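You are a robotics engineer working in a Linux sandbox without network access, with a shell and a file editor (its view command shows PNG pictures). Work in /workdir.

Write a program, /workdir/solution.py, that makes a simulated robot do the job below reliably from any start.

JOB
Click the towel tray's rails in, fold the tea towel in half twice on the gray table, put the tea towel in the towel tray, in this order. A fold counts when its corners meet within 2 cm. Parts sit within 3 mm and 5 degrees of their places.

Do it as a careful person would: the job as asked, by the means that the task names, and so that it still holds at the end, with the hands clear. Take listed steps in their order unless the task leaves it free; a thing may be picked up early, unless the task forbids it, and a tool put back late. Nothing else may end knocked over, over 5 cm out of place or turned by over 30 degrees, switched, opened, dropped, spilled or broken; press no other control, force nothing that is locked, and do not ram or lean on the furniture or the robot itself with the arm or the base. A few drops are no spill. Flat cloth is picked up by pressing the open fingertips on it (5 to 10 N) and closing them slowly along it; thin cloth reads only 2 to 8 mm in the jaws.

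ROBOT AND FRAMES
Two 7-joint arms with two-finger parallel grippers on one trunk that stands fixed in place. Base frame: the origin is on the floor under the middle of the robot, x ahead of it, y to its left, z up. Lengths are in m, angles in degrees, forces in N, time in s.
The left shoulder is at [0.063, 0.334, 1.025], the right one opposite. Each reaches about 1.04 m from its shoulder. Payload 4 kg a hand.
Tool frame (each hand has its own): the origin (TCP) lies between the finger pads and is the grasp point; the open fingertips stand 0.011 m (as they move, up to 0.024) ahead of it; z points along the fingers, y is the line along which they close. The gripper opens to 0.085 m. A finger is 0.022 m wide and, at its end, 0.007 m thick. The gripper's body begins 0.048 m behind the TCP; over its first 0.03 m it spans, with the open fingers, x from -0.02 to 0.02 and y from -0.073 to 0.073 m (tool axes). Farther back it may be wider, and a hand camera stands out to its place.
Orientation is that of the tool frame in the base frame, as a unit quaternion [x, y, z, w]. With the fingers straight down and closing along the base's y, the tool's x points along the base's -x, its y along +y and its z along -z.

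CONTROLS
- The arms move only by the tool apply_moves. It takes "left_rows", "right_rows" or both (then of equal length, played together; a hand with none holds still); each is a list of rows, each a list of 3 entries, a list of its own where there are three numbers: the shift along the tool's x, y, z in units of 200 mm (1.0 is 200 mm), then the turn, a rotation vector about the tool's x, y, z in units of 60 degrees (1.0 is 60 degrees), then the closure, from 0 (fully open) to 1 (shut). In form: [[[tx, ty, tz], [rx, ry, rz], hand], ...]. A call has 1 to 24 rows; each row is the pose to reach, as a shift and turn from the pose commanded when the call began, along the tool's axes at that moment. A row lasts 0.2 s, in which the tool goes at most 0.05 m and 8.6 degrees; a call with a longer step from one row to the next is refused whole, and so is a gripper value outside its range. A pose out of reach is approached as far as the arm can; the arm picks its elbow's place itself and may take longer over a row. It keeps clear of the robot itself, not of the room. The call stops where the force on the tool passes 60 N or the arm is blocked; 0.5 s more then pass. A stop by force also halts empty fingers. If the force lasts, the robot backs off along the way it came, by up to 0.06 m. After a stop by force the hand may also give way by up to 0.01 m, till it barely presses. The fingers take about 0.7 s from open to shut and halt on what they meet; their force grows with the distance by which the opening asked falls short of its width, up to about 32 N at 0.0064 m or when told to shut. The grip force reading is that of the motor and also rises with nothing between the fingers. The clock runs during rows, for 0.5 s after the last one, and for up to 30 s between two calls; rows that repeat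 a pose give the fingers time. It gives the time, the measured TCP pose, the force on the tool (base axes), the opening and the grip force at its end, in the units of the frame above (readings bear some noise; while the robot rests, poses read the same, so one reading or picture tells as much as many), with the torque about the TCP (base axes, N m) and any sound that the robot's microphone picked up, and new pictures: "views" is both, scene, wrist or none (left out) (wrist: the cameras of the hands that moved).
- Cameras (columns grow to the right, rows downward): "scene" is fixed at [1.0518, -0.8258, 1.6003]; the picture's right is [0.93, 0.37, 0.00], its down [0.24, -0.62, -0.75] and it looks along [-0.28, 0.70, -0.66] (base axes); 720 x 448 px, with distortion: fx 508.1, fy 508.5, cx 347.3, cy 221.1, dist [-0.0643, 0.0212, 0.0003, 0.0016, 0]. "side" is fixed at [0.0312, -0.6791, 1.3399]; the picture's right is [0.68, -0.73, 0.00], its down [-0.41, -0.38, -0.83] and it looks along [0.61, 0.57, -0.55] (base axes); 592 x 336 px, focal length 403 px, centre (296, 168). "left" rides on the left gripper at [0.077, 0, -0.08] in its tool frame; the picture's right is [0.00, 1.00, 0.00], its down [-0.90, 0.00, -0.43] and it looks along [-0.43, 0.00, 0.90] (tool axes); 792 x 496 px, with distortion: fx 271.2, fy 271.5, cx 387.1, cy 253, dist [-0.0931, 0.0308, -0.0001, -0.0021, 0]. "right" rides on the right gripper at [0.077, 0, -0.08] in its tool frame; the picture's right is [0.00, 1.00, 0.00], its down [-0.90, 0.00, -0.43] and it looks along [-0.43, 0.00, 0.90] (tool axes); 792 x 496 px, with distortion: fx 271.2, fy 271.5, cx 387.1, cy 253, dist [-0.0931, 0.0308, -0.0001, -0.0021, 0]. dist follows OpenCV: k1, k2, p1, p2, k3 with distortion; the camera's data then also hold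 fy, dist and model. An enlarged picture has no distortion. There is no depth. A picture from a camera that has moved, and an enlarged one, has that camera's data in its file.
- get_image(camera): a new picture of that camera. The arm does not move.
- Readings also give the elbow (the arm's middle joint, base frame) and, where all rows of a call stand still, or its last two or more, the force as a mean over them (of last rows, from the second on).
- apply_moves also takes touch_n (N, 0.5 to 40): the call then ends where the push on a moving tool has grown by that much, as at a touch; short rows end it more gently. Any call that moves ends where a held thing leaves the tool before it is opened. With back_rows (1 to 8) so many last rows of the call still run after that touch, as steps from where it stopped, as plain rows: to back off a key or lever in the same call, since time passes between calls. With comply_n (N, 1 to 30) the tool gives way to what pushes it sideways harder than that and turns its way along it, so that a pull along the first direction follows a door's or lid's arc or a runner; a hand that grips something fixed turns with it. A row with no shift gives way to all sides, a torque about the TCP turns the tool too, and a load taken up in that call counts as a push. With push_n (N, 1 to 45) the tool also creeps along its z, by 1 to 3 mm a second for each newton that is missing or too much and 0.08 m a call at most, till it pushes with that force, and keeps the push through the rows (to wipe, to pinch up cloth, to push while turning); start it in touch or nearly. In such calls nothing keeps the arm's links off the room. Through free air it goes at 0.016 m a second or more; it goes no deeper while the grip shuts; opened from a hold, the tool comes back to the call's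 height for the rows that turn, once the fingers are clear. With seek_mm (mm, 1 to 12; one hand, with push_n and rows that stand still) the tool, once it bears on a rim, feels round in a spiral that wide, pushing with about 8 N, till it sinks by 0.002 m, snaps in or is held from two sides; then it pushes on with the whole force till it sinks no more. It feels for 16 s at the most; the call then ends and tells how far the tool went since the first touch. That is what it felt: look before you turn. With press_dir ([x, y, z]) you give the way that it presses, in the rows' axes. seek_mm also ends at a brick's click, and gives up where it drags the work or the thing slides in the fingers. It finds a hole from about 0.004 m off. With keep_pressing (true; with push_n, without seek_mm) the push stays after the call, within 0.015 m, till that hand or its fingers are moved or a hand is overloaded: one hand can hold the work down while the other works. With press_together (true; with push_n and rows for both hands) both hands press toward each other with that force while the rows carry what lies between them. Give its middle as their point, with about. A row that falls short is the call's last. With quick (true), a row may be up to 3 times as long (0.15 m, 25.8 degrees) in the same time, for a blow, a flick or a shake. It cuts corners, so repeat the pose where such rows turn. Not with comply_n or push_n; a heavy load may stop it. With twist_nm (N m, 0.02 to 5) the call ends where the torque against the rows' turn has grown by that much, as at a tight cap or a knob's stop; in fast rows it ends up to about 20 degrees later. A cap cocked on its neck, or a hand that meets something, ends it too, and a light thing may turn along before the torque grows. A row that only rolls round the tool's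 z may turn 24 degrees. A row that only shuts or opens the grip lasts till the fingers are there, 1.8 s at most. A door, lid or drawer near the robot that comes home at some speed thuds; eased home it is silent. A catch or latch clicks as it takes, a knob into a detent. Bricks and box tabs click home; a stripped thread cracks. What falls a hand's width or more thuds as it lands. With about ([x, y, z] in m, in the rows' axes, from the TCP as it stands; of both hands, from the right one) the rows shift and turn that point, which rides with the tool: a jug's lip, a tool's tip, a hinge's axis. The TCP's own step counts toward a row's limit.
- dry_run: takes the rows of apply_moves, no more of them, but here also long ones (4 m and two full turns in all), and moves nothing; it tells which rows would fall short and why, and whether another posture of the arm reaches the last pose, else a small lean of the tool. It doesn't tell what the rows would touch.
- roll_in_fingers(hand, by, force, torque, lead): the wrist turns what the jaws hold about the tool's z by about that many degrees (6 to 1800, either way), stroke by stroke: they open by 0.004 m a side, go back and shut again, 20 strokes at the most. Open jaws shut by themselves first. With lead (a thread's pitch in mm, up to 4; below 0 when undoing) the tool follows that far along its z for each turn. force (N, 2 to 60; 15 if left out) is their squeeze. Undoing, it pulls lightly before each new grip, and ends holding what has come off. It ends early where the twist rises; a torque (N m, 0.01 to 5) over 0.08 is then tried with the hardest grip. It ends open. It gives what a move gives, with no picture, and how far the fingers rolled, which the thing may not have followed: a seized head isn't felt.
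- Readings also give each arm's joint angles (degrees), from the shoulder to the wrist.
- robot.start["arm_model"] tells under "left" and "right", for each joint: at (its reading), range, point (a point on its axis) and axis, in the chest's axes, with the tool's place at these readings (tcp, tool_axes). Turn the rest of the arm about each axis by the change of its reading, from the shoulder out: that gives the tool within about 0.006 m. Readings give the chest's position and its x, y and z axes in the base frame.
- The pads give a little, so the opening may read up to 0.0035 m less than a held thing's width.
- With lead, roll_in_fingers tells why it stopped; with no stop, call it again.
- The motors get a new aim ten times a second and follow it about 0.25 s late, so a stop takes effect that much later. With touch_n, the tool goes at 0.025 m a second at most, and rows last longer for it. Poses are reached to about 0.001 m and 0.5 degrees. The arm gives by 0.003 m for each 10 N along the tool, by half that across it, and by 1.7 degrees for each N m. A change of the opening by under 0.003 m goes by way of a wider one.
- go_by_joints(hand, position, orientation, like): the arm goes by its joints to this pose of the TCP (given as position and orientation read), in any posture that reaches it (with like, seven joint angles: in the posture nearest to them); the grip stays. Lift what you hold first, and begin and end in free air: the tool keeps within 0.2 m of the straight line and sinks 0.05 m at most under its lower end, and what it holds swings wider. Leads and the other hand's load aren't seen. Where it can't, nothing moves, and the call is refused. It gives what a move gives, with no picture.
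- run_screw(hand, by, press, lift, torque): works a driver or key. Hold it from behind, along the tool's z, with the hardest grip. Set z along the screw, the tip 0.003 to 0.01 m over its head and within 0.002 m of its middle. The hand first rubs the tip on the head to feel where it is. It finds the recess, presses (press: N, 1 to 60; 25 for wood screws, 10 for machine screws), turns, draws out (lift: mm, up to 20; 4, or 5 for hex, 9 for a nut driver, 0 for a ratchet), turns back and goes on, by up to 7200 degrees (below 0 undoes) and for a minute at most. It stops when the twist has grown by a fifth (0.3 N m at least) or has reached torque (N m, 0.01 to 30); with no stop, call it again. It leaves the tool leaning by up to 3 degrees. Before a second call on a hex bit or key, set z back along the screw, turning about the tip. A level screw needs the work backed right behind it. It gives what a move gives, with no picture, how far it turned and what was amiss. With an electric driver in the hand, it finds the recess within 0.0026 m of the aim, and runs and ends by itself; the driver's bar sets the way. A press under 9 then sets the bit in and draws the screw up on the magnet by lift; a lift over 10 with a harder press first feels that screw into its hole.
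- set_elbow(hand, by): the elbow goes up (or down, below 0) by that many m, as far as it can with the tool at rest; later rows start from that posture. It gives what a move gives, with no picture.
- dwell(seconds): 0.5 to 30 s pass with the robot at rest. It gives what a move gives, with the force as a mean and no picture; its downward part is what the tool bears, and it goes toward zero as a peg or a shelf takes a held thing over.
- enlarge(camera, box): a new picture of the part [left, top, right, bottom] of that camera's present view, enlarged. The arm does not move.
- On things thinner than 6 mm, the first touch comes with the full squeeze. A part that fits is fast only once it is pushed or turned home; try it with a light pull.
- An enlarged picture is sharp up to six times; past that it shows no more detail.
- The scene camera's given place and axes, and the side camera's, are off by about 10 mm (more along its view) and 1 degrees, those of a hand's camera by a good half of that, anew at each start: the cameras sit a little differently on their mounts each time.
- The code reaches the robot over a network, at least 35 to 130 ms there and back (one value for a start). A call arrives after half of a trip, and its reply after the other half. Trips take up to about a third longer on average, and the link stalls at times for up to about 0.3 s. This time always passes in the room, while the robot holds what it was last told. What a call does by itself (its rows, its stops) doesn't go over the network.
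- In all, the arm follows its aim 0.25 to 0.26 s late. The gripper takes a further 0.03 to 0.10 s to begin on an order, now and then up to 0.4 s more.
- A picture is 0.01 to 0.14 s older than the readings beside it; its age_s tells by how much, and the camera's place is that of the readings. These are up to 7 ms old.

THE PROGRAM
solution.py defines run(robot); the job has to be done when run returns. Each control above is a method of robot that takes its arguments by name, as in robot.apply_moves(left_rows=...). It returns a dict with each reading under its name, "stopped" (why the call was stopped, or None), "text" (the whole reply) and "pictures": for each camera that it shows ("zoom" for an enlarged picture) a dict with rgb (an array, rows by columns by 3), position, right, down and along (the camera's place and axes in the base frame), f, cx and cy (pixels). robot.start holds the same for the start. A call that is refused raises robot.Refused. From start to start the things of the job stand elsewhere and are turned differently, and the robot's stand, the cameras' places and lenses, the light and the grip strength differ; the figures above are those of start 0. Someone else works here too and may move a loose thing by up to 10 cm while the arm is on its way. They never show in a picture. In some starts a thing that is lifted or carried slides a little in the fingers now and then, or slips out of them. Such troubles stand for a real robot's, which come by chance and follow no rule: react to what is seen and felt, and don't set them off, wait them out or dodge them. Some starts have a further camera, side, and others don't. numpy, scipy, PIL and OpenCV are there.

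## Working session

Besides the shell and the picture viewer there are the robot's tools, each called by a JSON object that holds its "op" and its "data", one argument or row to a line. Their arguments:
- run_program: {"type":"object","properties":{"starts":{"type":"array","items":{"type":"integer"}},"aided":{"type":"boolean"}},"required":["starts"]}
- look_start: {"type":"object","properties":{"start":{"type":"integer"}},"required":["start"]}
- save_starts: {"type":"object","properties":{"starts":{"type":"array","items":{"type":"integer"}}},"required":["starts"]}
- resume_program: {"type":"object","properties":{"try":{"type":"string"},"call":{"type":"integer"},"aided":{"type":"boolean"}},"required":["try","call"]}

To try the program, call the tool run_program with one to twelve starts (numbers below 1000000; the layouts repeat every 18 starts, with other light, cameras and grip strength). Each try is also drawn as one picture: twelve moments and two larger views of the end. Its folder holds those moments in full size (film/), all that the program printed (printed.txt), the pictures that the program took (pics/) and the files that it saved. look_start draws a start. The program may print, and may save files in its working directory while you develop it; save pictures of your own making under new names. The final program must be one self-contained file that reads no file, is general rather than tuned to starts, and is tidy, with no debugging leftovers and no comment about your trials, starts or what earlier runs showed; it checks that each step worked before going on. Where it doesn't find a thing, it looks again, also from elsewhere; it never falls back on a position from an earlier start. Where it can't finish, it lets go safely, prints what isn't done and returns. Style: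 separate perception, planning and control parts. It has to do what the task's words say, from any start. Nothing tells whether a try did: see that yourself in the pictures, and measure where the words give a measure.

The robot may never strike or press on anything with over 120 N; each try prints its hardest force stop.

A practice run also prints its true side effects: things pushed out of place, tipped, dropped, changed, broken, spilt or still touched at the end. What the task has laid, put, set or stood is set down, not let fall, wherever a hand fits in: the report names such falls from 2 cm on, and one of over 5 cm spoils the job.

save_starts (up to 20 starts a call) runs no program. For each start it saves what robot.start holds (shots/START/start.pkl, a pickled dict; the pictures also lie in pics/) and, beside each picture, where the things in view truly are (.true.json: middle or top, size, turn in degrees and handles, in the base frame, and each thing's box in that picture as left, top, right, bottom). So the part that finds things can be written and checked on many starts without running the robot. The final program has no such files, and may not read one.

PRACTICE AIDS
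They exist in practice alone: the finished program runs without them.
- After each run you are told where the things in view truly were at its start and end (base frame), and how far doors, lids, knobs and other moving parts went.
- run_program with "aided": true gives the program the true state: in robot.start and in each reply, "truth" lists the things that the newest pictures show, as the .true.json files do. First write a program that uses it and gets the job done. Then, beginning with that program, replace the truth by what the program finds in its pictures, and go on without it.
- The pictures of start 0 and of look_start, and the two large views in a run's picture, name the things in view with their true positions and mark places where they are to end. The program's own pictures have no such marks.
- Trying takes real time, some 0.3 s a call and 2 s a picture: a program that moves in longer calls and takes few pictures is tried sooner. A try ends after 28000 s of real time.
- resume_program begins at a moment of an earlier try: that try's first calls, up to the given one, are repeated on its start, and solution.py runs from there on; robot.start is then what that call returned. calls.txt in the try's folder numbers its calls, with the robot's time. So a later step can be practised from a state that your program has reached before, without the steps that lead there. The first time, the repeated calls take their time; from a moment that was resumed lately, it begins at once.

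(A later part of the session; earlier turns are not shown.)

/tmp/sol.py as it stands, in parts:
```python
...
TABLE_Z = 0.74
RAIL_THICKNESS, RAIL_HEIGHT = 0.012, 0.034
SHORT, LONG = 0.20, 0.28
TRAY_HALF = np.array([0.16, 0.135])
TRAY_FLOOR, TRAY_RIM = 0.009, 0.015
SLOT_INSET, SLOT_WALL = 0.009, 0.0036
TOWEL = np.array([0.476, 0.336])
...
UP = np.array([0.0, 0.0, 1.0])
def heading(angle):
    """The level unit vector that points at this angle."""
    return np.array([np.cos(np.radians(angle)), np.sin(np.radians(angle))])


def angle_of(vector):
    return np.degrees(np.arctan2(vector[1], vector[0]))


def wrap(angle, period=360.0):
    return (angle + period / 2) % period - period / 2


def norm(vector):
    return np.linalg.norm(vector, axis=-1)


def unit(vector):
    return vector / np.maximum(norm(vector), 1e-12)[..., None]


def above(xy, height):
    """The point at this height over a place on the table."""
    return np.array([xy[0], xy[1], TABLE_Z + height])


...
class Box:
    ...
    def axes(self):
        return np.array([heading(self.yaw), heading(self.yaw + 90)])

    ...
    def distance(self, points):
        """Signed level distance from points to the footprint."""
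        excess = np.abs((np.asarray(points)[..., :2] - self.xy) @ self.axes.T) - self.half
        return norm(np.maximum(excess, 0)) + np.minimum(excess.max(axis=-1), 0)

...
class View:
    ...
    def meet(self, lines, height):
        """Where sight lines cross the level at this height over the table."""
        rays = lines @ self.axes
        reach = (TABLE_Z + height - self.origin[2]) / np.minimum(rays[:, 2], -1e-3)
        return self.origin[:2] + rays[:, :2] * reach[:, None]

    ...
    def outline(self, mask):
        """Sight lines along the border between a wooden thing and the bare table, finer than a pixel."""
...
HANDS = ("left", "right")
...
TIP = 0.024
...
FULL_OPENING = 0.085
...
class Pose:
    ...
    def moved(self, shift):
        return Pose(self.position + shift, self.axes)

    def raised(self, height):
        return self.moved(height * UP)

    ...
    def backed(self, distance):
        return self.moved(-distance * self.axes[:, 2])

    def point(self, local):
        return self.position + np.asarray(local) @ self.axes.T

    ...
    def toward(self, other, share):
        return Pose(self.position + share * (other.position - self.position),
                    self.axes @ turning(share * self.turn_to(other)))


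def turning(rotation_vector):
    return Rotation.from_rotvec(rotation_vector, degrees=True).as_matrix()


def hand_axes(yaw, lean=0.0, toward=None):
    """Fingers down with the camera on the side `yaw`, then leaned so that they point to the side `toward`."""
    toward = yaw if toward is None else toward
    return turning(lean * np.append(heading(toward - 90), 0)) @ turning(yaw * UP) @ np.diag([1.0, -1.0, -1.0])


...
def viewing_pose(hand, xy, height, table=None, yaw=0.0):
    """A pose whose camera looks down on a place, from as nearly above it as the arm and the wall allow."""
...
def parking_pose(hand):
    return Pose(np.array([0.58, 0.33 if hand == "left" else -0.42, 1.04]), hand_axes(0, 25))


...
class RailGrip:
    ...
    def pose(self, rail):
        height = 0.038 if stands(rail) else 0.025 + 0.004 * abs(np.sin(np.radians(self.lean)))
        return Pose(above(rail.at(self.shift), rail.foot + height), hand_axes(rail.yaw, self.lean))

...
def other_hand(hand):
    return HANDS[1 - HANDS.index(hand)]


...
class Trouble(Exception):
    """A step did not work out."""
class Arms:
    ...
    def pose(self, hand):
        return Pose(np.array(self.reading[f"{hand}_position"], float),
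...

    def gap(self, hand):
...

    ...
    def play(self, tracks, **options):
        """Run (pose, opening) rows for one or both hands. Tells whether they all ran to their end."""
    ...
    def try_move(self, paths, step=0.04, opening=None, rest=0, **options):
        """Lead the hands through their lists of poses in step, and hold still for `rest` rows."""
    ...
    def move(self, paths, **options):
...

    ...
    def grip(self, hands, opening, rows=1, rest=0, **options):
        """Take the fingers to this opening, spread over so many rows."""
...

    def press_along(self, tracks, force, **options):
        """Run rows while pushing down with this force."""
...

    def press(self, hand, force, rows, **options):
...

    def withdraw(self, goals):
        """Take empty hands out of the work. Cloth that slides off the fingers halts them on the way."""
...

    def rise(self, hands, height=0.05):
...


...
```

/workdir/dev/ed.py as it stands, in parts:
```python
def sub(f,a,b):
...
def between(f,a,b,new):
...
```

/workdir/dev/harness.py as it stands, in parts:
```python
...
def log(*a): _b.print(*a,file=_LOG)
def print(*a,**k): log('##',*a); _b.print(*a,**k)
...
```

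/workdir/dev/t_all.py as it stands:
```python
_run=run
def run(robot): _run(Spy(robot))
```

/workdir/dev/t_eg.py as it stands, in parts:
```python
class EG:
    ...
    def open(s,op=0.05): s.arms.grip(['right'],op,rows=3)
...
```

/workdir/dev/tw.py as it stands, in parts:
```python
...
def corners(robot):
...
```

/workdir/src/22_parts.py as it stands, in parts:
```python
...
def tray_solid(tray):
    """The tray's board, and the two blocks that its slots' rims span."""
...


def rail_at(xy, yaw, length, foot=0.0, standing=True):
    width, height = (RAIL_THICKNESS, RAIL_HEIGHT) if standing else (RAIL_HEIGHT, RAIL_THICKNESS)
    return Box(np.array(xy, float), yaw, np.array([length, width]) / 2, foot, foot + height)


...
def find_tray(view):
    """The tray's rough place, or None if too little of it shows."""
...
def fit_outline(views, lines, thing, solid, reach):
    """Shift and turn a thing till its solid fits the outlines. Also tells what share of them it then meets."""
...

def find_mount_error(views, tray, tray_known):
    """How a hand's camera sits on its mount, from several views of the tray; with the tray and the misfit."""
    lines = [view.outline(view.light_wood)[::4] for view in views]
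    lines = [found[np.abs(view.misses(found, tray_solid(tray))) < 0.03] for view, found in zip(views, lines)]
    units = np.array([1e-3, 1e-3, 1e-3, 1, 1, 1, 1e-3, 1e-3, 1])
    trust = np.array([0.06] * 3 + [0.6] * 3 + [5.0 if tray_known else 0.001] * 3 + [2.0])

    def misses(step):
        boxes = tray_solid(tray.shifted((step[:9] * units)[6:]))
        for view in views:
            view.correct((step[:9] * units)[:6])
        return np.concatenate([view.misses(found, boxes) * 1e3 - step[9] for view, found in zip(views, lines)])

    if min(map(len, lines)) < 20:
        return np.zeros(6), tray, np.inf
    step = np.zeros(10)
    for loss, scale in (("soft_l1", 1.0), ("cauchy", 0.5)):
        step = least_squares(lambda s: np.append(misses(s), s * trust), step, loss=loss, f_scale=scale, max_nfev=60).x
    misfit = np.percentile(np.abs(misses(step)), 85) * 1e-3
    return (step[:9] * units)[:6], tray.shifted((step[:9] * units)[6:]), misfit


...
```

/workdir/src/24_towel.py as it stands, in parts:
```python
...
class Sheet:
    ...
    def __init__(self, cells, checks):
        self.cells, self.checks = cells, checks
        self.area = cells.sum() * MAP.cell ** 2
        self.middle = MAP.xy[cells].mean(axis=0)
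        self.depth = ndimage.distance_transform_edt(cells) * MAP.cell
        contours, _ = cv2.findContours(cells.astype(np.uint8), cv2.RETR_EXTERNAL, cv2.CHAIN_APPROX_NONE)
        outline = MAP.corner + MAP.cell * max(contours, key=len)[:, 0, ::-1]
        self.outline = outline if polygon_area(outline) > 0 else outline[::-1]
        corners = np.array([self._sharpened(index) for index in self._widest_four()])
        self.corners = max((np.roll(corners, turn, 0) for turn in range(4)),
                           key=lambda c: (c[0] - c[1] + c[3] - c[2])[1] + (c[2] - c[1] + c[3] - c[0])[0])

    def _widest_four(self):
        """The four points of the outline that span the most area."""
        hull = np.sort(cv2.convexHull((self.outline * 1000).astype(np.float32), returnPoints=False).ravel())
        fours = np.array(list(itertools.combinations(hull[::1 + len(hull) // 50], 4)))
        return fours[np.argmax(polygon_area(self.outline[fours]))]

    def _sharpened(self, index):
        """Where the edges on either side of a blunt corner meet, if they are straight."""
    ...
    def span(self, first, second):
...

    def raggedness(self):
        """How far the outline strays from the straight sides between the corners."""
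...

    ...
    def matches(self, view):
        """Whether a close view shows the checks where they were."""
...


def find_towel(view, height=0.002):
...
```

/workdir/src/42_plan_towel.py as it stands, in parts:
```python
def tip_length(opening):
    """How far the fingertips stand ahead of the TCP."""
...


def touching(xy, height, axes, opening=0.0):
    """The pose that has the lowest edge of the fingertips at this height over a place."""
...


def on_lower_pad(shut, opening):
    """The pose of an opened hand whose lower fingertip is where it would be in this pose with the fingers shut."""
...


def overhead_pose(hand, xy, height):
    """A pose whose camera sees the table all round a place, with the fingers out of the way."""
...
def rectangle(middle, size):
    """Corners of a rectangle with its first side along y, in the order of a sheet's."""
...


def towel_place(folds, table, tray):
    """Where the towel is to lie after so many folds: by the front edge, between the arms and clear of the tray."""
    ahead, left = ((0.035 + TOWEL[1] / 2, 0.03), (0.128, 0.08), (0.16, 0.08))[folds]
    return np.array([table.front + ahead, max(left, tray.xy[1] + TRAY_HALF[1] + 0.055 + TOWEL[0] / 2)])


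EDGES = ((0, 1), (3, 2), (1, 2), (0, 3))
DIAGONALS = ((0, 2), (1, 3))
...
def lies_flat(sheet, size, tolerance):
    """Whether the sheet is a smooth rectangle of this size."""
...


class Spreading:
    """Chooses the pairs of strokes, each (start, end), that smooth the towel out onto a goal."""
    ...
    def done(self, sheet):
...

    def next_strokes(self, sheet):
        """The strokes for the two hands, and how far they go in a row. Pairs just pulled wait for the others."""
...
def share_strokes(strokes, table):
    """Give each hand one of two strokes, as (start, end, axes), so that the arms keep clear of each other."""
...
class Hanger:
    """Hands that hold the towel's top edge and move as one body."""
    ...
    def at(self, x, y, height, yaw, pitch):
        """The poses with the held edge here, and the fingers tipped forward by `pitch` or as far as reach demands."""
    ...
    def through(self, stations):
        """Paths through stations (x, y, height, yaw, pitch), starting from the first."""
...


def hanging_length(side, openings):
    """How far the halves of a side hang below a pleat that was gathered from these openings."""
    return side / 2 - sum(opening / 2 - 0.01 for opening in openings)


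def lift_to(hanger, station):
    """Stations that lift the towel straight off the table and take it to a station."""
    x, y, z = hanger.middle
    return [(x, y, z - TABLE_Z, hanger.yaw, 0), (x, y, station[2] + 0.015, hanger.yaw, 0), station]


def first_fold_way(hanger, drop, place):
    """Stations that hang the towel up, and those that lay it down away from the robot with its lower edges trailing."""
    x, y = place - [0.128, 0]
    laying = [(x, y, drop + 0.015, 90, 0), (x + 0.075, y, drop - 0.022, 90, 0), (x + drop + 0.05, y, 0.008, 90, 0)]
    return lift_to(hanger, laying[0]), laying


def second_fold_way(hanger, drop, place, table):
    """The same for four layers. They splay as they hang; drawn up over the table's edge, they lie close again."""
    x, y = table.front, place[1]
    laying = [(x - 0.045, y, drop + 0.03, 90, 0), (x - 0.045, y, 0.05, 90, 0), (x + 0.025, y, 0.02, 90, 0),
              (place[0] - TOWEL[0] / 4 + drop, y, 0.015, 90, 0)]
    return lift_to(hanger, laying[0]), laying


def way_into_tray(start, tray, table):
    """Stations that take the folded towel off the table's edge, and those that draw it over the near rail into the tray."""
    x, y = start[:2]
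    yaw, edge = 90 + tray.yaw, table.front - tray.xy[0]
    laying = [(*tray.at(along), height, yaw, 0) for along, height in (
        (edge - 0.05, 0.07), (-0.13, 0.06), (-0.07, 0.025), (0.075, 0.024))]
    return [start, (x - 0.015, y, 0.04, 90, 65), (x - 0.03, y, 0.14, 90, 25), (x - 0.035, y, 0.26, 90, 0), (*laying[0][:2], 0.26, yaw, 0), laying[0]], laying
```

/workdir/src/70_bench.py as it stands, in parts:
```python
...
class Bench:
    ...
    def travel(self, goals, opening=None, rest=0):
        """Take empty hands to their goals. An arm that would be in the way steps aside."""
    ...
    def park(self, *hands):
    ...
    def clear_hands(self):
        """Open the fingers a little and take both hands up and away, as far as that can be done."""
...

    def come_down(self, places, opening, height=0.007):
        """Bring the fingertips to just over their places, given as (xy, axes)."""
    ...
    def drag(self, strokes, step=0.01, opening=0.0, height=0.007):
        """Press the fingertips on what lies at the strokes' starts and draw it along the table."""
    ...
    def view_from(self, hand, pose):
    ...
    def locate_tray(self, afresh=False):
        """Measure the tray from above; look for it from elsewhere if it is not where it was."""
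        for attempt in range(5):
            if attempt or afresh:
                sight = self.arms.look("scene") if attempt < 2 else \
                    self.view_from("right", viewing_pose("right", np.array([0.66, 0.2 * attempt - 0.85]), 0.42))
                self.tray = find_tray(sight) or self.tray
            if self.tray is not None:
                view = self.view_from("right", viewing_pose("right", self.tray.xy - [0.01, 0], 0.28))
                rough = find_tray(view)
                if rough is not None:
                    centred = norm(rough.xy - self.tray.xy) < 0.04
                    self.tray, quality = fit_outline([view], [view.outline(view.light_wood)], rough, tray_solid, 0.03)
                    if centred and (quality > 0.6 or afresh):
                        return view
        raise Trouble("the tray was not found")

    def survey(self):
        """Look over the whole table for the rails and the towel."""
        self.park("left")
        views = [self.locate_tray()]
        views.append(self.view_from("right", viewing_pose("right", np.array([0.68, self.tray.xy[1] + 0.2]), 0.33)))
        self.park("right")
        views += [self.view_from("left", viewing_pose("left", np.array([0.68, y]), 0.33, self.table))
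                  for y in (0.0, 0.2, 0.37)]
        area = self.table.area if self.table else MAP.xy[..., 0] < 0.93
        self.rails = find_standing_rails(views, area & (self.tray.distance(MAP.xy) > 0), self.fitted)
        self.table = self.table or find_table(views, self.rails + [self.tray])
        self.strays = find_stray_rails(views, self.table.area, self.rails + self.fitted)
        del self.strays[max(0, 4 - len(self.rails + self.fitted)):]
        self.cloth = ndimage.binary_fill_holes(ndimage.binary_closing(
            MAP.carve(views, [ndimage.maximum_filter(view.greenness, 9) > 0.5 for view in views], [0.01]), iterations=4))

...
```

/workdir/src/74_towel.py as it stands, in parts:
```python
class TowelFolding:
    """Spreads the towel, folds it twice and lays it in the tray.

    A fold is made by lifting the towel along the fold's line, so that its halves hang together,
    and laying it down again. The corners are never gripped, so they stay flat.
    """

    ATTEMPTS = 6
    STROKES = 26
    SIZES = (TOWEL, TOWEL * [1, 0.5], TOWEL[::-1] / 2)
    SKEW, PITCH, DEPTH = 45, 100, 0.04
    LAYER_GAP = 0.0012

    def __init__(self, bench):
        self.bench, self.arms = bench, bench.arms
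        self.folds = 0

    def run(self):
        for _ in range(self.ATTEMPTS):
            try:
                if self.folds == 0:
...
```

```bash
cd /workdir && PYTHONPATH=dev python3 - <<'E'
from ed import *
sub('22_parts.py','def rail_at(','''def railed_tray_solid(tray):
    """The same with the two blocks that the four rails span."""
    outer = TRAY_HALF - SLOT_INSET + RAIL_THICKNESS / 2
    return tray_solid(tray) + [replace(tray, half=np.array(half), foot=TRAY_RIM, top=TRAY_FLOOR + RAIL_HEIGHT)
                               for half in ([outer[0], SHORT / 2], [LONG / 2, outer[1]])]


def rail_at(''')
sub('22_parts.py','def find_mount_error(','''def measure_tray(view, rough, railed):
    """The tray's exact place, and how well it fits. Once all rails are in, they hide the board's edges."""
    mask, solid = (view.light_wood | view.dark_wood, railed_tray_solid) if railed else (view.light_wood, tray_solid)
    return fit_outline([view], [view.outline(mask)], rough, solid, 0.03)


def find_mount_error(''')
between('70_bench.py','''                rough = find_tray(view)
''','    def survey','''                rough = find_tray(view)
                if rough is not None:
                    centred = norm(rough.xy - self.tray.xy) < 0.04
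                    self.tray, quality = measure_tray(view, rough, len(self.filled_seats) == 4)
                    if centred and (quality > 0.6 or afresh):
                        return view
        raise Trouble("the tray was not found")

    def locate_tray_from_left(self):
        """Measure the assembled tray while the right hand is full."""
        for offset in ([-0.02, 0.28], [0.02, 0.22]):
            view = self.view_from("left", viewing_pose("left", self.tray.xy + offset, 0.36))
            tray, quality = measure_tray(view, find_tray(view) or self.tray, railed=True)
            if quality > 0.6:
                self.tray = tray
                self.park("left")
                return
        raise Trouble("the tray was not found")

''')
between('42_plan_towel.py','def hanging_length',None,'''def hanging_length(side, openings):
    """How far the halves of a side hang below a pleat that was gathered from these openings."""
    return side / 2 - sum(opening / 2 - 0.01 for opening in openings)


def way_up(hanger, station):
    """Stations that lift the towel straight off the table and take it to a station."""
    x, y, z = hanger.middle
    return [(x, y, z - TABLE_Z, hanger.yaw, 0), (x, y, station[2] + 0.015, hanger.yaw, 0), station]


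def way_down(drop, place):
    """Stations that lay two hanging layers on the table, away from the robot, with their lower edges trailing."""
    x, y = place - [0.128, 0]
    return [(x, y, drop + 0.015, 90, 0), (x + 0.075, y, drop - 0.022, 90, 0), (x + drop + 0.05, y, 0.008, 90, 0)]


def way_over_edge(drop, place, table):
    """The same for four layers. They splay as they hang; drawn up over the table's edge, they lie close again."""
    x, y = table.front, place[1]
    return [(x - 0.045, y, drop + 0.03, 90, 0), (x - 0.045, y, 0.05, 90, 0), (x + 0.025, y, 0.02, 90, 0),
            (place[0] - TOWEL[0] / 4 + drop, y, 0.016, 90, 0)]


def jaws_at_edge(y, table):
    """The right hand as a shelf at the table's front edge, and the stations that lead there.

    It comes in aslant, since straight on its wrist would meet the trunk.
    """
    x = table.front - 0.014
    hanger = Hanger({"right": Pose(above((x, y + 0.011), 0), hand_axes(90, 45)).backed(TIP)}, above((x, y), 0), 90)
    return hanger, [(x + 0.03, y, 0.12, 90, 15), (x - 0.02, y, 0.06, 90, 55), (x - 0.01, y, 0.01, 90, 97),
                    (x, y, -0.003, 90, 97)]


def way_off_edge(start, goal_y):
    """Stations that draw the folded towel off the table's edge and carry it along in front of the table."""
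    x, y = start[:2]
    return [start, (x - 0.015, y, 0.04, 90, 65), (x - 0.03, y, 0.14, 90, 25), (x - 0.035, y, 0.25, 90, 0),
            (x - 0.035, goal_y, 0.25, 90, 0)]


def way_into_tray(tray, table):
    """Stations that draw the folded towel up over the table's edge and the near rail into the tray."""
    edge = table.front - tray.xy[0]
    return [(*tray.at(along), height, 90 + tray.yaw, 0) for along, height in (
        (edge - 0.05, 0.25), (edge - 0.05, 0.07), (-0.13, 0.06), (-0.07, 0.025), (0.075, 0.024))]
''')
sub('42_plan_towel.py','''def towel_place(folds''','''SIZES = (TOWEL, TOWEL * [1, 0.5], TOWEL[::-1] / 2)


def towel_place(folds''')
open('src/74_towel.py','w').write('''class TowelHandling:
    """Looks at the towel, pinches it up, slides it and lays it down."""

    LAYER_GAP = 0.0012

    def __init__(self, bench):
        self.bench, self.arms = bench, bench.arms

    def look(self, xy, height, hand="left", level=0.002):
        """The towel as seen from above. The camera follows it if it is not at this place."""
        bench = self.bench
        for shift in (0.2, -0.4, 0.0):
            bench.travel({hand: overhead_pose(hand, xy, height), other_hand(hand): parking_pose(other_hand(hand))},
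                         opening=FULL_OPENING, rest=3)
            sheet = find_towel(self.arms.look(hand), level)
            if sheet is not None and (norm(sheet.middle - xy) < 0.3 * height or not shift):
                log('sheet',FOLDS(),sheet.corners.round(3).tolist(),np.array([sheet.span(*p) for p in EDGES+DIAGONALS]).round(3),'rag %.3f'%sheet.raggedness())
                return sheet
            xy = xy + [0, shift] if sheet is None else sheet.middle
        raise Trouble("the towel was not found")

    def check_hold(self, hands, layers=1):
        if min(self.arms.gap(hand) for hand in hands) < 0.5 * layers * self.LAYER_GAP:
            raise Trouble("the fingers have no hold of the towel")

    def propped(self, hand):
        """Whether a fold stands crosswise in the jaws. They then hold the outer layer only."""
        return self.arms.gap(hand) > 4.1 * self.LAYER_GAP

    def pinch(self, sheet, places, opening):
        """Gather a pleat at each hand's place, given as (xy, axes)."""
        self.bench.come_down(places, opening, 0.006)
        if not all(sheet.matches(self.arms.look(hand)) for hand in places):
            raise Trouble("the towel has moved")
        self._gather(places, opening)

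    def _gather(self, hands, opening):
        widths = [*[opening] * 4, *np.linspace(opening, 0, 2 + int(opening / 0.006)), 0]
        self.arms.press_along({hand: [(self.arms.aim[hand].backed(tip_length(width) - tip_length(opening)), width)
                                      for width in widths] for hand in hands}, 6)

    def pinch_double(self, sheet, xy, axes):
        """Gather a tall pleat of two layers with the left hand. Gives the openings that this took."""
        arms, openings = self.arms, [0.08]
        self.pinch(sheet, {"left": (xy, axes)}, openings[0])
        for opening in (0.045, 0.035):
            arms.move({"left": [touching(xy, 0.008, axes)]}, rest=1)
            if len(openings) > 1 and not self.propped("left"):
                break
            arms.play({"left": [*((touching(xy, 0.008, axes, width), width) for width in np.linspace(0.01, opening, 4)),
                                (touching(xy, 0.004, axes, opening), opening)]})
            self._gather(["left"], opening)
            openings.append(opening)
        arms.move({"left": [touching(xy, 0.025, axes)]}, step=0.008, rest=1)
        self.check_hold(["left"], 4)
        if self.propped("left"):
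            raise Trouble("the fingers hold the upper layer only")
        return openings

    def lift(self, hanger, stations):
        self.arms.move(hanger.through(stations), step=0.022, rest=3)
        self.check_hold(hanger.poses)

    def lay(self, hanger, stations):
        arms = self.arms
        arms.move(hanger.through(stations), step=0.015)
        arms.grip(hanger.poses, 0.028, rows=4)
        arms.withdraw({hand: arms.aim[hand].moved([0.015, 0, 0.06]) for hand in hanger.poses})

    def slide(self, hand, xy, shift, turn=0.0, level=0.0):
        """Press both fingertips on the folded towel, turn it about that place and shift it."""
        arms = self.arms
        self.bench.come_down({hand: (xy, hand_axes(-turn / 2))}, 0.08, level + 0.009)
        arms.press(hand, 6, rows=4)
        for step, angle in [((0, 0), turn / 2)] * (2 if turn else 0) + [(shift, 0)]:
            start = arms.aim[hand]
            end = Pose(start.position + np.append(step, 0), turning(angle * UP) @ start.axes)
            shares = np.linspace(0, 1, 2 + int(max(norm(step) / 0.006, abs(angle) / 7)))
            arms.press_along({hand: [(start.toward(end, share), 0.08) for share in shares]}, 6)
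        arms.rise([hand])

    def take_at_edge(self, sheet):
        """Slide the towel's fold off the table into the right hand's waiting jaws. Gives the hanger and its station."""
        arms, bench, opening = self.arms, self.bench, 0.05
        fold = sheet.corners[:2].mean(axis=0)
        hanger, stations = jaws_at_edge(fold[1], bench.table)
        way = hanger.through(stations)["right"]
        bench.park(*HANDS)
        bench.travel(hanger.at(*stations[0]), opening=opening)
        arms.place("right", *(on_lower_pad(pose, opening) for pose in way))
        closing = [(on_lower_pad(way[-1], width), width) for width in np.linspace(opening, 0, 8)]
        for push in (fold[0] - stations[-1][0] + 0.04, 0.008, 0.008):
            if not arms.opening["right"]:
                arms.play({"right": closing[::-1]})
            self.slide("left", fold + [0.14, 0], [-push, 0])
            arms.play({"right": closing})
            if not self.propped("right"):
                break
        bench.park("left")
        self.check_hold(["right"], 4)
        return hanger, stations[-1]

    def let_go(self):
        """Lay what the hands still hold on the table, and take them away."""
        arms, table = self.arms, self.bench.table
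        holding = [hand for hand in HANDS if arms.opening[hand] == 0 and arms.gap(hand) > self.LAYER_GAP / 2]
        with suppress(Trouble):
            if holding:
                ahead = max(0, table.front + 0.12 - min(arms.aim[hand].position[0] for hand in holding))
                upright = {hand: Pose(arms.aim[hand].position + [0, 0, 0.1 if ahead else 0],
                                      hand_axes(angle_of(arms.aim[hand].axes[:, 0]))) for hand in holding}
                arms.try_move({hand: [pose, pose.moved([ahead, 0, 0])] for hand, pose in upright.items()}, step=0.02)
                arms.try_move({hand: [arms.aim[hand].raised(min(0, TABLE_Z + 0.04 - arms.aim[hand].position[2]))]
                               for hand in holding}, step=0.02, touch_n=5)
        self.bench.clear_hands()


class TowelFolding:
    """Spreads the towel, folds it twice and lays it in the tray.

    A fold is made by lifting the towel along the fold's line, so that its halves hang together,
    and laying it down again. The corners are never gripped, so they stay flat.
    """

    ATTEMPTS = 6
    STROKES = 26

    def __init__(self, bench):
        self.bench, self.arms, self.hands = bench, bench.arms, TowelHandling(bench)
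        self.folds = 0
        self.fold_heading = 0.0

    def run(self):
        for _ in range(self.ATTEMPTS):
            try:
                if self.folds == 0:
                    self._fold_lengthwise(self._spread())
                if self.folds == 1:
                    self._fold_across(self._straighten())
                self._put_in_tray(self._bring_to_edge())
                break
            except Trouble as trouble:
                print(f"Towel: {trouble}; looking again.")
                self.hands.let_go()
        else:
            raise Trouble("the towel is not in the tray" if self.folds == 2 else "the towel is not folded twice")
        self._check_tray()

    def _place(self, folds):
        return towel_place(folds, self.bench.table, self.bench.tray)

    def _drag(self, strokes, step):
        plan = share_strokes(strokes, self.bench.table)
        if plan:
            self.bench.drag(plan, step)

    def _spread(self):
        spreading = Spreading(rectangle(self._place(0), TOWEL))
        for _ in range(self.STROKES):
            sheet = self.hands.look(self._place(0) + [0.01, 0], 0.43)
            if spreading.done(sheet):
                return sheet
            self._drag(*spreading.next_strokes(sheet))
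            log('pull',spreading.pulled[-1] or ('sweep',spreading.swept[-1]))
        raise Trouble("the towel would not lie flat")

    def _fold_lengthwise(self, sheet):
        arms, hands, opening = self.arms, self.hands, 0.045
        left, right = sheet.corners[[0, 3]].mean(axis=0), sheet.corners[[1, 2]].mean(axis=0)
        line = unit(left - right)
        hands.pinch(sheet, {"left": (left - 0.014 * line, hand_axes(angle_of(-line))),
                            "right": (right + 0.014 * line, hand_axes(angle_of(line)))}, opening)
        hands.check_hold(HANDS, 2)
        ease = 0.0015 * np.append(line, 0)
        hanger = Hanger({"left": arms.pose("left").moved(-ease), "right": arms.pose("right").moved(ease)},
                        above((left + right) / 2, 0.002), angle_of(line))
        laying = way_down(hanging_length(TOWEL[1], [opening]), self._place(1))
        hands.lift(hanger, way_up(hanger, laying[0]))
        self.folds = 1
        hands.lay(hanger, laying)

    def _straighten(self):
        """The towel folded once, drawn straight and into its place by its ends if need be."""
        place = self._place(1)
        for _ in range(3):
            sheet = self.hands.look(place + [0.02, 0], 0.33)
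            if lies_flat(sheet, SIZES[1], 0.018) and norm(sheet.middle - place) < 0.04:
                return sheet
            ends = sheet.corners[[0, 3]].mean(axis=0), sheet.corners[[1, 2]].mean(axis=0)
            self._drag([(end + 0.03 * unit(sheet.middle - end), place + [0, side * (TOWEL[0] / 2 - 0.026)])
                        for end, side in zip(ends, (1, -1))], 0.012)
        self.folds = 0
        raise Trouble("the corners of the first fold do not meet")

    def _fold_across(self, sheet):
        hands = self.hands
        yaw = angle_of(sheet.corners[0] - sheet.corners[1]) - 90
        middle = sheet.corners[:2].mean(axis=0) + 0.08 * heading(yaw)
        drop = hanging_length(TOWEL[0], hands.pinch_double(sheet, middle, hand_axes(yaw)))
        hanger = Hanger({"left": self.arms.pose("left")}, self.arms.pose("left").point([0, 0, TIP]), yaw)
        laying = way_over_edge(drop, self._place(2), self.bench.table)
        hands.lift(hanger, way_up(hanger, laying[0]))
        self.folds, self.fold_heading = 2, 0.0
        hands.lay(hanger, laying)

    def _bring_to_edge(self):
        """The towel folded twice, turned and shifted till its fold lies along the table's front edge."""
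        goal = np.array([self.bench.table.front + 0.005 + SIZES[2][1] / 2, self._place(2)[1]])
        for _ in range(4):
            sheet = self.hands.look(self._place(2), 0.33).facing(self.fold_heading)
            if not lies_flat(sheet, SIZES[2], 0.022):
                self.folds = 0
                raise Trouble("the corners of the second fold do not meet")
            turn = wrap(180 - sheet.yaw + 90) - 90
            if abs(turn) < 4 and abs(sheet.middle[0] - goal[0]) < 0.012 and abs(sheet.middle[1] - goal[1]) < 0.03:
                return sheet.facing(0)
            self.hands.slide("left", sheet.middle, goal - sheet.middle, turn)
            self.fold_heading = 180.0
        raise Trouble("the towel would not slide to the table's edge")

    def _put_in_tray(self, sheet):
        bench, hands = self.bench, self.hands
        hanger, station = hands.take_at_edge(sheet)
        lifting = way_off_edge(station, bench.tray.xy[1])
        hands.lift(hanger, lifting)
        bench.locate_tray_from_left()
        hands.lay(hanger, lifting[-1:] + way_into_tray(bench.tray, bench.table))

    def _check_tray(self):
        """The outline of the towel is too large or askew unless its corners meet."""
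        tray = self.bench.tray
        sheet = self.hands.look(tray.xy + [0.02, 0], 0.33, "right", TRAY_FLOOR + 0.004)
        if tray.distance(sheet.outline).max() > -SLOT_INSET:
            raise Trouble("the towel hangs over a rail")
        if not lies_flat(sheet, SIZES[2], 0.022):
            raise Trouble("the corners no longer meet")


''')
between('24_towel.py','''        corners = np.array([self._sharpened''','    def _widest_four','''        self.corners = np.array([self._sharpened(index) for index in self._widest_four()])
        self.facing(0)

    def facing(self, yaw):
        """Count the corners as seen when looking this way."""
        ahead, left = heading(yaw), heading(yaw + 90)
        self.corners = max((np.roll(self.corners, turn, 0) for turn in range(4)),
                           key=lambda c: (c[0] - c[1] + c[3] - c[2]) @ left + (c[2] - c[1] + c[3] - c[0]) @ ahead)
        return self

''')
s=open('dev/harness.py').read()
s+='''_TF=[]
_tf=TowelFolding.__init__
def _tf2(s,b): _tf(s,b); _TF[:]=[s]
TowelFolding.__init__=_tf2
def FOLDS(): return _TF[0].folds
'''
open('dev/harness.py','w').write(s)
E
tail -3 src/42_plan_towel.py >/dev/null; printf '\n\n' >> src/42_plan_towel.py; (cat dev/t_all.py; echo "TowelFolding.ATTEMPTS=2") | ./mk
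```

```text
(no output)
```

{"op": "run_program", "data": {
  "starts": [2,8,15,6,3,11],
  "aided": true
}}

```text
start 2: the program ran to its end; ended at 1674 s after 862 calls; force stops 0; side effects: none; picture: runs/059_start2/film.png
truly, at the start (base frame, m): long rail middle [0.68, 0.41, 0.757], turned -96.0 degrees; long rail middle [0.699, 0.221, 0.757], turned -91.0 degrees; short rail middle [0.692, 0.325, 0.757], turned -10.0 degrees; short rail middle [0.707, -0.215, 0.757], turned -22.0 degrees; tea towel middle [0.777, 0.004, 0.758], its own corners [[0.686, 0.104, 0.741], [0.706, -0.051, 0.741], [0.901, -0.075, 0.742], [0.873, 0.133, 0.742]], 23% lying open; gray table top [0.845, -0.075, 0.74], turned -90.0 degrees; towel tray top [0.71, -0.45, 0.749], turned -90.0 degrees; towel tray middle [0.71, -0.45, 0.747], turned -90.0 degrees; door lever middle [0.339, 0.522, 1.021], turned to -0.0 degrees (shut 0.0, open 40.0)
truly, at the end (base frame, m): long rail middle [0.705, -0.333, 0.766], turned -90.0 degrees; long rail middle [0.706, -0.583, 0.766], turned 90.0 degrees; short rail middle [0.855, -0.457, 0.766], turned -90.0 degrees; short rail middle [0.555, -0.458, 0.766], turned -90.0 degrees; tea towel middle [0.718, -0.455, 0.753], its own corners [[0.606, -0.372, 0.75], [0.614, -0.369, 0.753], [0.614, -0.365, 0.75], [0.591, -0.391, 0.752]], 26% lying open; gray table top [0.845, -0.075, 0.74], turned -90.0 degrees; towel tray top [0.705, -0.458, 0.749], turned -90.0 degrees; door lever middle [0.339, 0.522, 1.021], turned to -0.0 degrees (shut 0.0, open 40.0); towel tray middle [0.705, -0.458, 0.747], turned -90.0 degrees
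truly, parts that move: door lever turns from 0 (shut) to 40 (open) degrees: -0 at the start, -0 to -0 on the way, -0 at the end
Rails: stopped in row 9 (left hand): the held thing left the tool; the commanded pose is now the measured one; looking again.
Rails: a rail did not click in; looking again.
Rails: stopped in row 7 (right hand): the held thing left the tool; the commanded pose is now the measured one; looking again.
Rails: stopped in row 7 (right hand): the held thing left the tool; the commanded pose is now the measured one; looking again.
Rails: stopped in row 7 (right hand): the held thing left the tool; the commanded pose is now the measured one; looking again.
Rails: stopped in row 3 (left hand): the arm was blocked (upper arm on something outside); the commanded pose is now the measured one; looking again.
Rails: stopped in row 4 (left hand): the arm was blocked; the commanded pose is now the measured one; looking again.
Rails: stopped in row 17 (right hand): the held thing left the tool; the commanded pose is now the measured one; looking again.
Rails: stopped in row 7 (right hand): the held thing left the tool; the commanded pose is now the measured one; looking again.
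Rails: a rail went in without a click, and is being turned over; looking again.
Done: the rails are clicked in and the towel lies in the tray, folded twice.

start 8: the program ran to its end; ended at 1721 s after 885 calls; force stops 0; side effects: none; picture: runs/059_start8/film.png
truly, at the start (base frame, m): long rail middle [0.657, 0.399, 0.757], turned -96.0 degrees; long rail middle [0.731, 0.301, 0.757], turned 77.0 degrees; short rail middle [0.729, 0.208, 0.757], turned -171.0 degrees; short rail middle [0.74, -0.211, 0.757], turned 157.0 degrees; tea towel middle [0.777, 0.004, 0.758], its own corners [[0.686, 0.104, 0.741], [0.706, -0.051, 0.741], [0.901, -0.075, 0.742], [0.873, 0.133, 0.742]], 23% lying open; gray table top [0.845, -0.075, 0.74], turned -90.0 degrees; towel tray top [0.71, -0.45, 0.749], turned -90.0 degrees; door lever middle [0.339, 0.522, 1.021], turned to -0.0 degrees (shut 0.0, open 40.0); towel tray middle [0.71, -0.45, 0.747], turned -90.0 degrees
truly, at the end (base frame, m): long rail middle [0.693, -0.322, 0.766], turned -89.0 degrees; long rail middle [0.698, -0.572, 0.766], turned -89.0 degrees; short rail middle [0.845, -0.444, 0.766], turned -89.0 degrees; short rail middle [0.545, -0.449, 0.766], turned 91.0 degrees; tea towel middle [0.714, -0.446, 0.753], its own corners [[0.596, -0.364, 0.75], [0.597, -0.378, 0.754], [0.599, -0.376, 0.754], [0.599, -0.371, 0.752]], 26% lying open; gray table top [0.845, -0.075, 0.74], turned -90.0 degrees; towel tray top [0.695, -0.447, 0.749], turned -89.0 degrees; door lever middle [0.339, 0.522, 1.021], turned to -0.0 degrees (shut 0.0, open 40.0); towel tray middle [0.695, -0.447, 0.747], turned -89.0 degrees
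truly, parts that move: door lever turns from 0 (shut) to 40 (open) degrees: -0 at the start, -0 to -0 on the way, -0 at the end
Rails: a rail went in without a click, and is being turned over; looking again.
Rails: the fingers missed a rail; looking again.
Rails: the fingers missed a rail; looking again.
Rails: the fingers missed a rail; looking again.
Rails: the fingers missed a rail; looking again.
Rails: the fingers missed a rail; looking again.
Rails: a rail went in without a click, and is being turned over; looking again.
Rails: stopped in row 9 (left hand): the held thing left the tool; the commanded pose is now the measured one; looking again.
Rails: stopped in row 7 (right hand): the held thing left the tool; the commanded pose is now the measured one; looking again.
Rails: a rail went in without a click, and is being turned over; looking again.
Done: the rails are clicked in and the towel lies in the tray, folded twice.

start 15: the program ran to its end; ended at 900 s after 454 calls; force stops 0; side effects: none; picture: runs/059_start15/film.png
truly, at the start (base frame, m): long rail middle [0.678, 0.438, 0.757], turned 80.0 degrees; long rail middle [0.763, 0.352, 0.757], turned -85.0 degrees; short rail middle [0.656, 0.218, 0.757], turned 156.0 degrees; short rail middle [0.719, -0.182, 0.757], turned 30.0 degrees; tea towel middle [0.797, 0.05, 0.759], its own corners [[0.691, 0.141, 0.741], [0.729, -0.023, 0.741], [0.914, -0.037, 0.741], [0.843, 0.186, 0.741]], 24% lying open; gray table top [0.845, -0.025, 0.74], turned -90.0 degrees; towel tray top [0.71, -0.4, 0.749], turned -90.0 degrees; door lever middle [0.339, 0.572, 1.021], turned to -0.0 degrees (shut 0.0, open 40.0); towel tray middle [0.71, -0.4, 0.747], turned -90.0 degrees
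truly, at the end (base frame, m): long rail middle [0.96, -0.275, 0.766], turned -90.0 degrees; long rail middle [0.96, -0.525, 0.766], turned 90.0 degrees; short rail middle [1.11, -0.4, 0.766], turned -90.0 degrees; short rail middle [0.81, -0.4, 0.766], turned 90.0 degrees; tea towel middle [0.731, -0.394, 0.747], its own corners [[0.649, -0.312, 0.741], [0.634, -0.32, 0.742], [0.618, -0.324, 0.741], [0.65, -0.318, 0.743]], 20% lying open; gray table top [0.845, -0.025, 0.74], turned -90.0 degrees; towel tray top [0.96, -0.4, 0.749], turned -90.0 degrees; door lever middle [0.339, 0.572, 1.021], turned to -0.0 degrees (shut 0.0, open 40.0)
truly, parts that move: door lever turns from 0 (shut) to 40 (open) degrees: -0 at the start, -0 to -0 on the way, -0 at the end
Rails: stopped in row 19 (right hand): the held thing left the tool; the commanded pose is now the measured one; looking again.
Rails: stopped in row 9 (left hand): the held thing left the tool; the commanded pose is now the measured one; looking again.
Towel: the fingers hold the upper layer only; looking again.
Not done: the rails are in, but the towel does not lie folded twice in the tray (the corners no longer meet).

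start 6: the program ran to its end; ended at 1092 s after 519 calls; force stops 0; side effects: none; picture: runs/059_start6/film.png
truly, at the start (base frame, m): long rail middle [0.741, 0.465, 0.757], turned -94.0 degrees; long rail middle [0.693, 0.347, 0.757], turned -94.0 degrees; short rail middle [0.657, 0.509, 0.757], turned -177.0 degrees; short rail middle [0.714, -0.13, 0.757], turned 175.0 degrees; tea towel middle [0.745, 0.076, 0.759], its own corners [[0.638, 0.166, 0.741], [0.664, 0.018, 0.741], [0.866, -0.026, 0.741], [0.804, 0.213, 0.741]], 24% lying open; gray table top [0.845, 0.025, 0.74], turned -90.0 degrees; towel tray top [0.71, -0.35, 0.749], turned -90.0 degrees; door lever middle [0.339, 0.622, 1.021], turned to -0.0 degrees (shut 0.0, open 40.0)
truly, at the end (base frame, m): long rail middle [0.705, -0.223, 0.766], turned 91.0 degrees; long rail middle [0.709, -0.473, 0.766], turned 91.0 degrees; short rail middle [0.857, -0.346, 0.766], turned -89.0 degrees; short rail middle [0.557, -0.35, 0.766], turned 91.0 degrees; tea towel middle [0.712, -0.341, 0.752], its own corners [[0.597, -0.261, 0.75], [0.599, -0.264, 0.756], [0.6, -0.26, 0.755], [0.602, -0.263, 0.752]], 26% lying open; gray table top [0.845, 0.025, 0.74], turned -90.0 degrees; towel tray top [0.707, -0.348, 0.749], turned -89.0 degrees; towel tray middle [0.707, -0.348, 0.747], turned -89.0 degrees; door lever middle [0.339, 0.622, 1.021], turned to -0.0 degrees (shut 0.0, open 40.0)
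truly, parts that move: door lever turns from 0 (shut) to 40 (open) degrees: -0 at the start, -0 to -0 on the way, -0 at the end
Rails: stopped in row 13 (left hand): the held thing left the tool; the commanded pose is now the measured one; looking again.
Rails: stopped in row 7 (right hand): the held thing left the tool; the commanded pose is now the measured one; looking again.
Rails: stopped in row 1 (left hand): the held thing left the tool; the commanded pose is now the measured one; looking again.
Done: the rails are clicked in and the towel lies in the tray, folded twice.

start 3: the program ran to its end; ended at 1754 s after 903 calls; force stops 0; side effects: none; picture: runs/059_start3/film.png
truly, at the start (base frame, m): long rail middle [0.654, 0.45, 0.757], turned -92.0 degrees; long rail middle [0.679, 0.349, 0.757], turned -76.0 degrees; short rail middle [0.649, 0.167, 0.757], turned -29.0 degrees; short rail middle [0.662, -0.143, 0.757], turned 168.0 degrees; tea towel middle [0.777, 0.004, 0.758], its own corners [[0.686, 0.104, 0.741], [0.706, -0.051, 0.741], [0.901, -0.075, 0.742], [0.873, 0.133, 0.742]], 23% lying open; gray table top [0.845, -0.075, 0.74], turned -90.0 degrees; towel tray top [0.71, -0.45, 0.749], turned -90.0 degrees; door lever middle [0.339, 0.522, 1.021], turned to -0.0 degrees (shut 0.0, open 40.0)
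truly, at the end (base frame, m): long rail middle [0.703, -0.297, 0.766], turned 90.0 degrees; long rail middle [0.705, -0.547, 0.766], turned -89.0 degrees; short rail middle [0.854, -0.421, 0.766], turned -90.0 degrees; short rail middle [0.554, -0.424, 0.766], turned 90.0 degrees; tea towel middle [0.71, -0.422, 0.753], its own corners [[0.587, -0.34, 0.75], [0.602, -0.352, 0.756], [0.602, -0.346, 0.753], [0.591, -0.343, 0.754]], 26% lying open; gray table top [0.845, -0.075, 0.74], turned -90.0 degrees; towel tray top [0.704, -0.422, 0.749], turned -90.0 degrees; door lever middle [0.339, 0.522, 1.021], turned to -0.0 degrees (shut 0.0, open 40.0); towel tray middle [0.704, -0.422, 0.747], turned -90.0 degrees
truly, parts that move: door lever turns from 0 (shut) to 40 (open) degrees: -0 at the start, -0 to -0 on the way, -0 at the end
Rails: stopped in row 7 (right hand): the held thing left the tool; the commanded pose is now the measured one; looking again.
Rails: stopped in row 13 (right hand): the held thing left the tool; the commanded pose is now the measured one; looking again.
Rails: stopped in row 7 (right hand): the held thing left the tool; the commanded pose is now the measured one; looking again.
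Rails: stopped in row 8 (left hand): the held thing left the tool; the commanded pose is now the measured one; looking again.
Rails: stopped in row 19 (right hand): the held thing left the tool; the commanded pose is now the measured one; looking again.
Rails: a rail went in without a click, and is being turned over; looking again.
Rails: a rail went in without a click, and is being turned over; looking again.
Rails: stopped in row 20 (right hand): the held thing left the tool; the commanded pose is now the measured one; looking again.
Done: the rails are clicked in and the towel lies in the tray, folded twice.

start 11: the program ran to its end; ended at 776 s after 362 calls; force stops 0; side effects: none; picture: runs/059_start11/film.png
truly, at the start (base frame, m): long rail middle [0.689, 0.142, 0.757], turned 93.0 degrees; long rail middle [0.761, 0.393, 0.757], turned 75.0 degrees; short rail middle [0.658, 0.256, 0.757], turned -11.0 degrees; short rail middle [0.734, -0.243, 0.757], turned 158.0 degrees; tea towel middle [0.777, 0.004, 0.758], its own corners [[0.686, 0.104, 0.741], [0.706, -0.051, 0.741], [0.901, -0.075, 0.742], [0.873, 0.133, 0.742]], 23% lying open; gray table top [0.845, -0.075, 0.74], turned -90.0 degrees; towel tray top [0.71, -0.45, 0.749], turned -90.0 degrees; door lever middle [0.339, 0.522, 1.021], turned to -0.0 degrees (shut 0.0, open 40.0); towel tray middle [0.71, -0.45, 0.747], turned -90.0 degrees
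truly, at the end (base frame, m): long rail middle [0.778, -0.575, 0.766], turned 90.0 degrees; long rail middle [0.776, -0.325, 0.766], turned 90.0 degrees; short rail middle [0.927, -0.449, 0.766], turned -90.0 degrees; short rail middle [0.627, -0.451, 0.766], turned 91.0 degrees; tea towel middle [0.71, -0.448, 0.761], its own corners [[0.603, -0.367, 0.78], [0.622, -0.374, 0.795], [0.607, -0.373, 0.792], [0.606, -0.371, 0.786]], 23% lying open; gray table top [0.845, -0.075, 0.74], turned -90.0 degrees; towel tray top [0.777, -0.45, 0.749], turned -90.0 degrees; door lever middle [0.339, 0.522, 1.021], turned to -0.0 degrees (shut 0.0, open 40.0); towel tray middle [0.777, -0.45, 0.747], turned -90.0 degrees
truly, parts that move: door lever turns from 0 (shut) to 40 (open) degrees: -0 at the start, -0 to -0 on the way, -0 at the end
Not done: the rails are in, but the towel does not lie folded twice in the tray (the corners no longer meet).
```

```bash
cd /workdir; ./tws 059_start{2,8,15,6,3,11} | cut -c1-130; for r in 15 11 6; do tail -9 runs/059_start$r/log.txt | grep " R " | grep -v " L " | cut -c1-110; done
```

```text
059_start2 m0.94 m0.93 
  01 32 12 13 32 03s 32 01 32 12s 01 32
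  p796 f0 [0.474 0.474 0.333 0.338 0.579 0.583] rag 0.007 open 0.98 
  p810 f1 [0.485 0.471 0.172 0.172 0.506 0.509] rag 0.010 gap 6 m0.91 
  p827 f2 [0.18  0.171 0.242 0.236 0.3   0.293] rag 0.010 gap 30 [[-2,-3],[0,0],[6,-7],[-14,16]] 
  p837 f2 [0.174 0.177 0.244 0.229 0.298 0.291] rag 0.010 gap 30 [[2,2],[0,0],[-6,6],[15,-16]] 
  p861 f2 [0.176 0.167 0.234 0.219 0.278 0.289] rag 0.018 gap 34 [[-8,-3],[0,0],[0,4],[-23,-22]]  
059_start8 m0.95 m0.93 
  32 01 12 32 12s 32 01
  p806 f0 [0.481 0.47  0.341 0.338 0.587 0.582] rag 0.006 open 0.99 
  p820 f1 [0.481 0.476 0.171 0.171 0.508 0.508] rag 0.008 gap 7 m0.93 
  p837 f2 [0.18  0.175 0.242 0.246 0.305 0.299] rag 0.006 gap 17 [[-8,-15],[0,0],[3,-1],[-4,-7]] 
  p847 f2 [0.177 0.178 0.251 0.242 0.304 0.303] rag 0.005 gap 18 [[9,14],[0,0],[-3,0],[5,6]] 
  p884 f2 [0.174 0.17  0.231 0.234 0.287 0.291] rag 0.007 gap 14 [[-1,14],[0,0],[2,2],[2,7]]  
059_start15 m0.95 m0.95 
  01 32
  p354 f0 [0.475 0.479 0.336 0.34  0.588 0.582] rag 0.006 open 0.98 
  p366 f1 [0.476 0.476 0.168 0.171 0.507 0.504] rag 0.005 gap 6 m0.94 
  ## Towel: the fingers hold the upper layer only; looking again. 
  p383 f1 [0.363 0.352 0.175 0.171 0.398 0.396] rag 0.007 gap 7 
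  p389 f1 [0.48  0.48  0.172 0.175 0.513 0.508] rag 0.005 gap 7 m0.96 
  p406 f2 [0.16  0.176 0.26  0.239 0.3   0.3  ] rag 0.020 gap 33 [[11,-17],[0,0],[-16,3],[14,-12]] 
  p416 f2 [0.179 0.156 0.244 0.26  0.303 0.301] rag 0.022 gap 32 [[-13,14],[0,0],[16,-1],[-15,10]] 
  p453 f2 [0.165 0.179 0.163 0.172 0.241 0.239] rag 0.006 gap 33 [[15,8],[0,0],[-16,-4],[16,2]]  
059_start6 m0.92 m0.94 
  01 32 12 01 32 03s 01 32 13 02 32 12s 32 01
  p454 f0 [0.475 0.469 0.339 0.338 0.59  0.572] rag 0.005 open 0.98 
  p468 f1 [0.482 0.475 0.173 0.174 0.506 0.513] rag 0.010 gap 8 m0.94 
  p485 f2 [0.179 0.178 0.243 0.235 0.303 0.294] rag 0.007 gap 10 [[-5,-8],[0,0],[0,-3],[1,-3]] 
  p495 f2 [0.181 0.18  0.241 0.244 0.303 0.301] rag 0.007 gap 10 [[4,8],[0,0],[0,4],[-1,3]] 
  p518 f2 [0.164 0.166 0.222 0.232 0.278 0.284] rag 0.005 gap 7 [[-2,3],[0,0],[1,4],[3,1]]  
059_start3 m0.95 m0.94 
  32 01 12 32 03s 01 32 13 02 32 12s 32 01
  p838 f0 [0.479 0.474 0.341 0.34  0.59  0.581] rag 0.008 open 0.99 
  p852 f1 [0.486 0.477 0.172 0.171 0.509 0.514] rag 0.007 gap 8 m0.95 
  p869 f2 [0.178 0.176 0.243 0.243 0.303 0.299] rag 0.007 gap 20 [[-18,-9],[0,0],[0,-8],[-13,-4]] 
  p879 f2 [0.18  0.177 0.249 0.244 0.304 0.305] rag 0.005 gap 20 [[18,9],[0,0],[0,7],[13,3]] 
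  p902 f2 [0.169 0.169 0.239 0.23  0.288 0.29 ] rag 0.008 gap 20 [[-15,12],[0,0],[0,6],[-11,9]]  
059_start11 m0.94 m0.92 
  32 01 12 32 03s 01 32 13 02 32 12s 32 01
  p297 f0 [0.478 0.473 0.342 0.339 0.59  0.58 ] rag 0.008 open 0.99 
  p311 f1 [0.484 0.473 0.172 0.172 0.508 0.509] rag 0.009 gap 7 m0.94 
  p328 f2 [0.177 0.176 0.24  0.23  0.299 0.288] rag 0.017 gap 16 [[-14,-8],[0,0],[-11,-2],[-11,-3]] 
  p338 f2 [0.178 0.178 0.225 0.245 0.303 0.286] rag 0.018 gap 16 [[14,7],[0,0],[11,2],[11,3]] 
  p361 f2 [0.192 0.164 0.225 0.238 0.291 0.293] rag 0.017 gap 25 [[-19,7],[0,0],[-15,1],[-16,3]]  
448 t=884/1115  R [0.5385,-0.405,0.8173] F[1.0,0.2,-0.5] g0.0033 J[-40,57,-16,80,-26,70,133] 
449 t=888/1134  R [0.787,-0.4045,0.8037] F[-9.5,0.4,31.3] g0.0042 J[-28,81,-21,27,-29,78,131] 
450 t=892/1144  R [0.788,-0.4042,0.8033] F[0.8,0.1,-0.2] g0.0285 J[-28,81,-21,27,-29,78,131] 
451 t=893/1148  R [0.7973,-0.4033,0.8372] F[0.1,0.2,0.4] g0.0285 J[-26,81,-20,17,-28,85,124] 
454 t=900/1155  R [0.5828,-0.4198,1.0368] F[1.5,-0.4,-0.8] g0.0852 J[-1,15,15,96,-15,46,24] 
356 t=762/1016  R [0.5766,-0.457,0.8193] F[-3.0,0.1,0.8] g0.0038 J[-37,62,-8,64,-29,81,133] 
357 t=765/1036  R [0.7725,-0.4564,0.7807] F[-0.6,0.3,0.5] g0.0033 J[-33,80,-15,33,-37,75,144] 
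358 t=767/1043  R [0.7724,-0.4563,0.7816] F[0.1,-0.1,2.4] g0.0281 J[-33,80,-15,34,-37,75,145] 
359 t=768/1047  R [0.787,-0.4563,0.8402] F[0.5,-0.8,0.0] g0.0281 J[-32,78,-15,27,-36,80,138] 
362 t=776/1052  R [0.5789,-0.4195,1.0411] F[0.2,0.4,-0.3] g0.0852 J[7,14,26,97,-18,46,26] 
513 t=1076/1223  R [0.5602,-0.355,0.8195] F[-2.1,0.1,0.9] g0.0044 J[-32,55,-12,81,-32,67,133] 
514 t=1081/1241  R [0.7767,-0.3533,0.7842] F[-1.0,0.3,2.6] g0.0044 J[-23,78,-14,34,-34,75,128] 
515 t=1083/1247  R [0.7764,-0.3534,0.782] F[-1.2,-0.1,0.5] g0.0277 J[-23,78,-14,34,-34,75,128] 
516 t=1084/1251  R [0.7915,-0.3527,0.8414] F[-0.4,0.8,-0.5] g0.0277 J[-22,77,-14,26,-33,82,122] 
519 t=1092/1256  R [0.5793,-0.419,1.0414] F[1.0,1.2,0.7] g0.0849 J[9,14,28,97,-19,46,27] 
```

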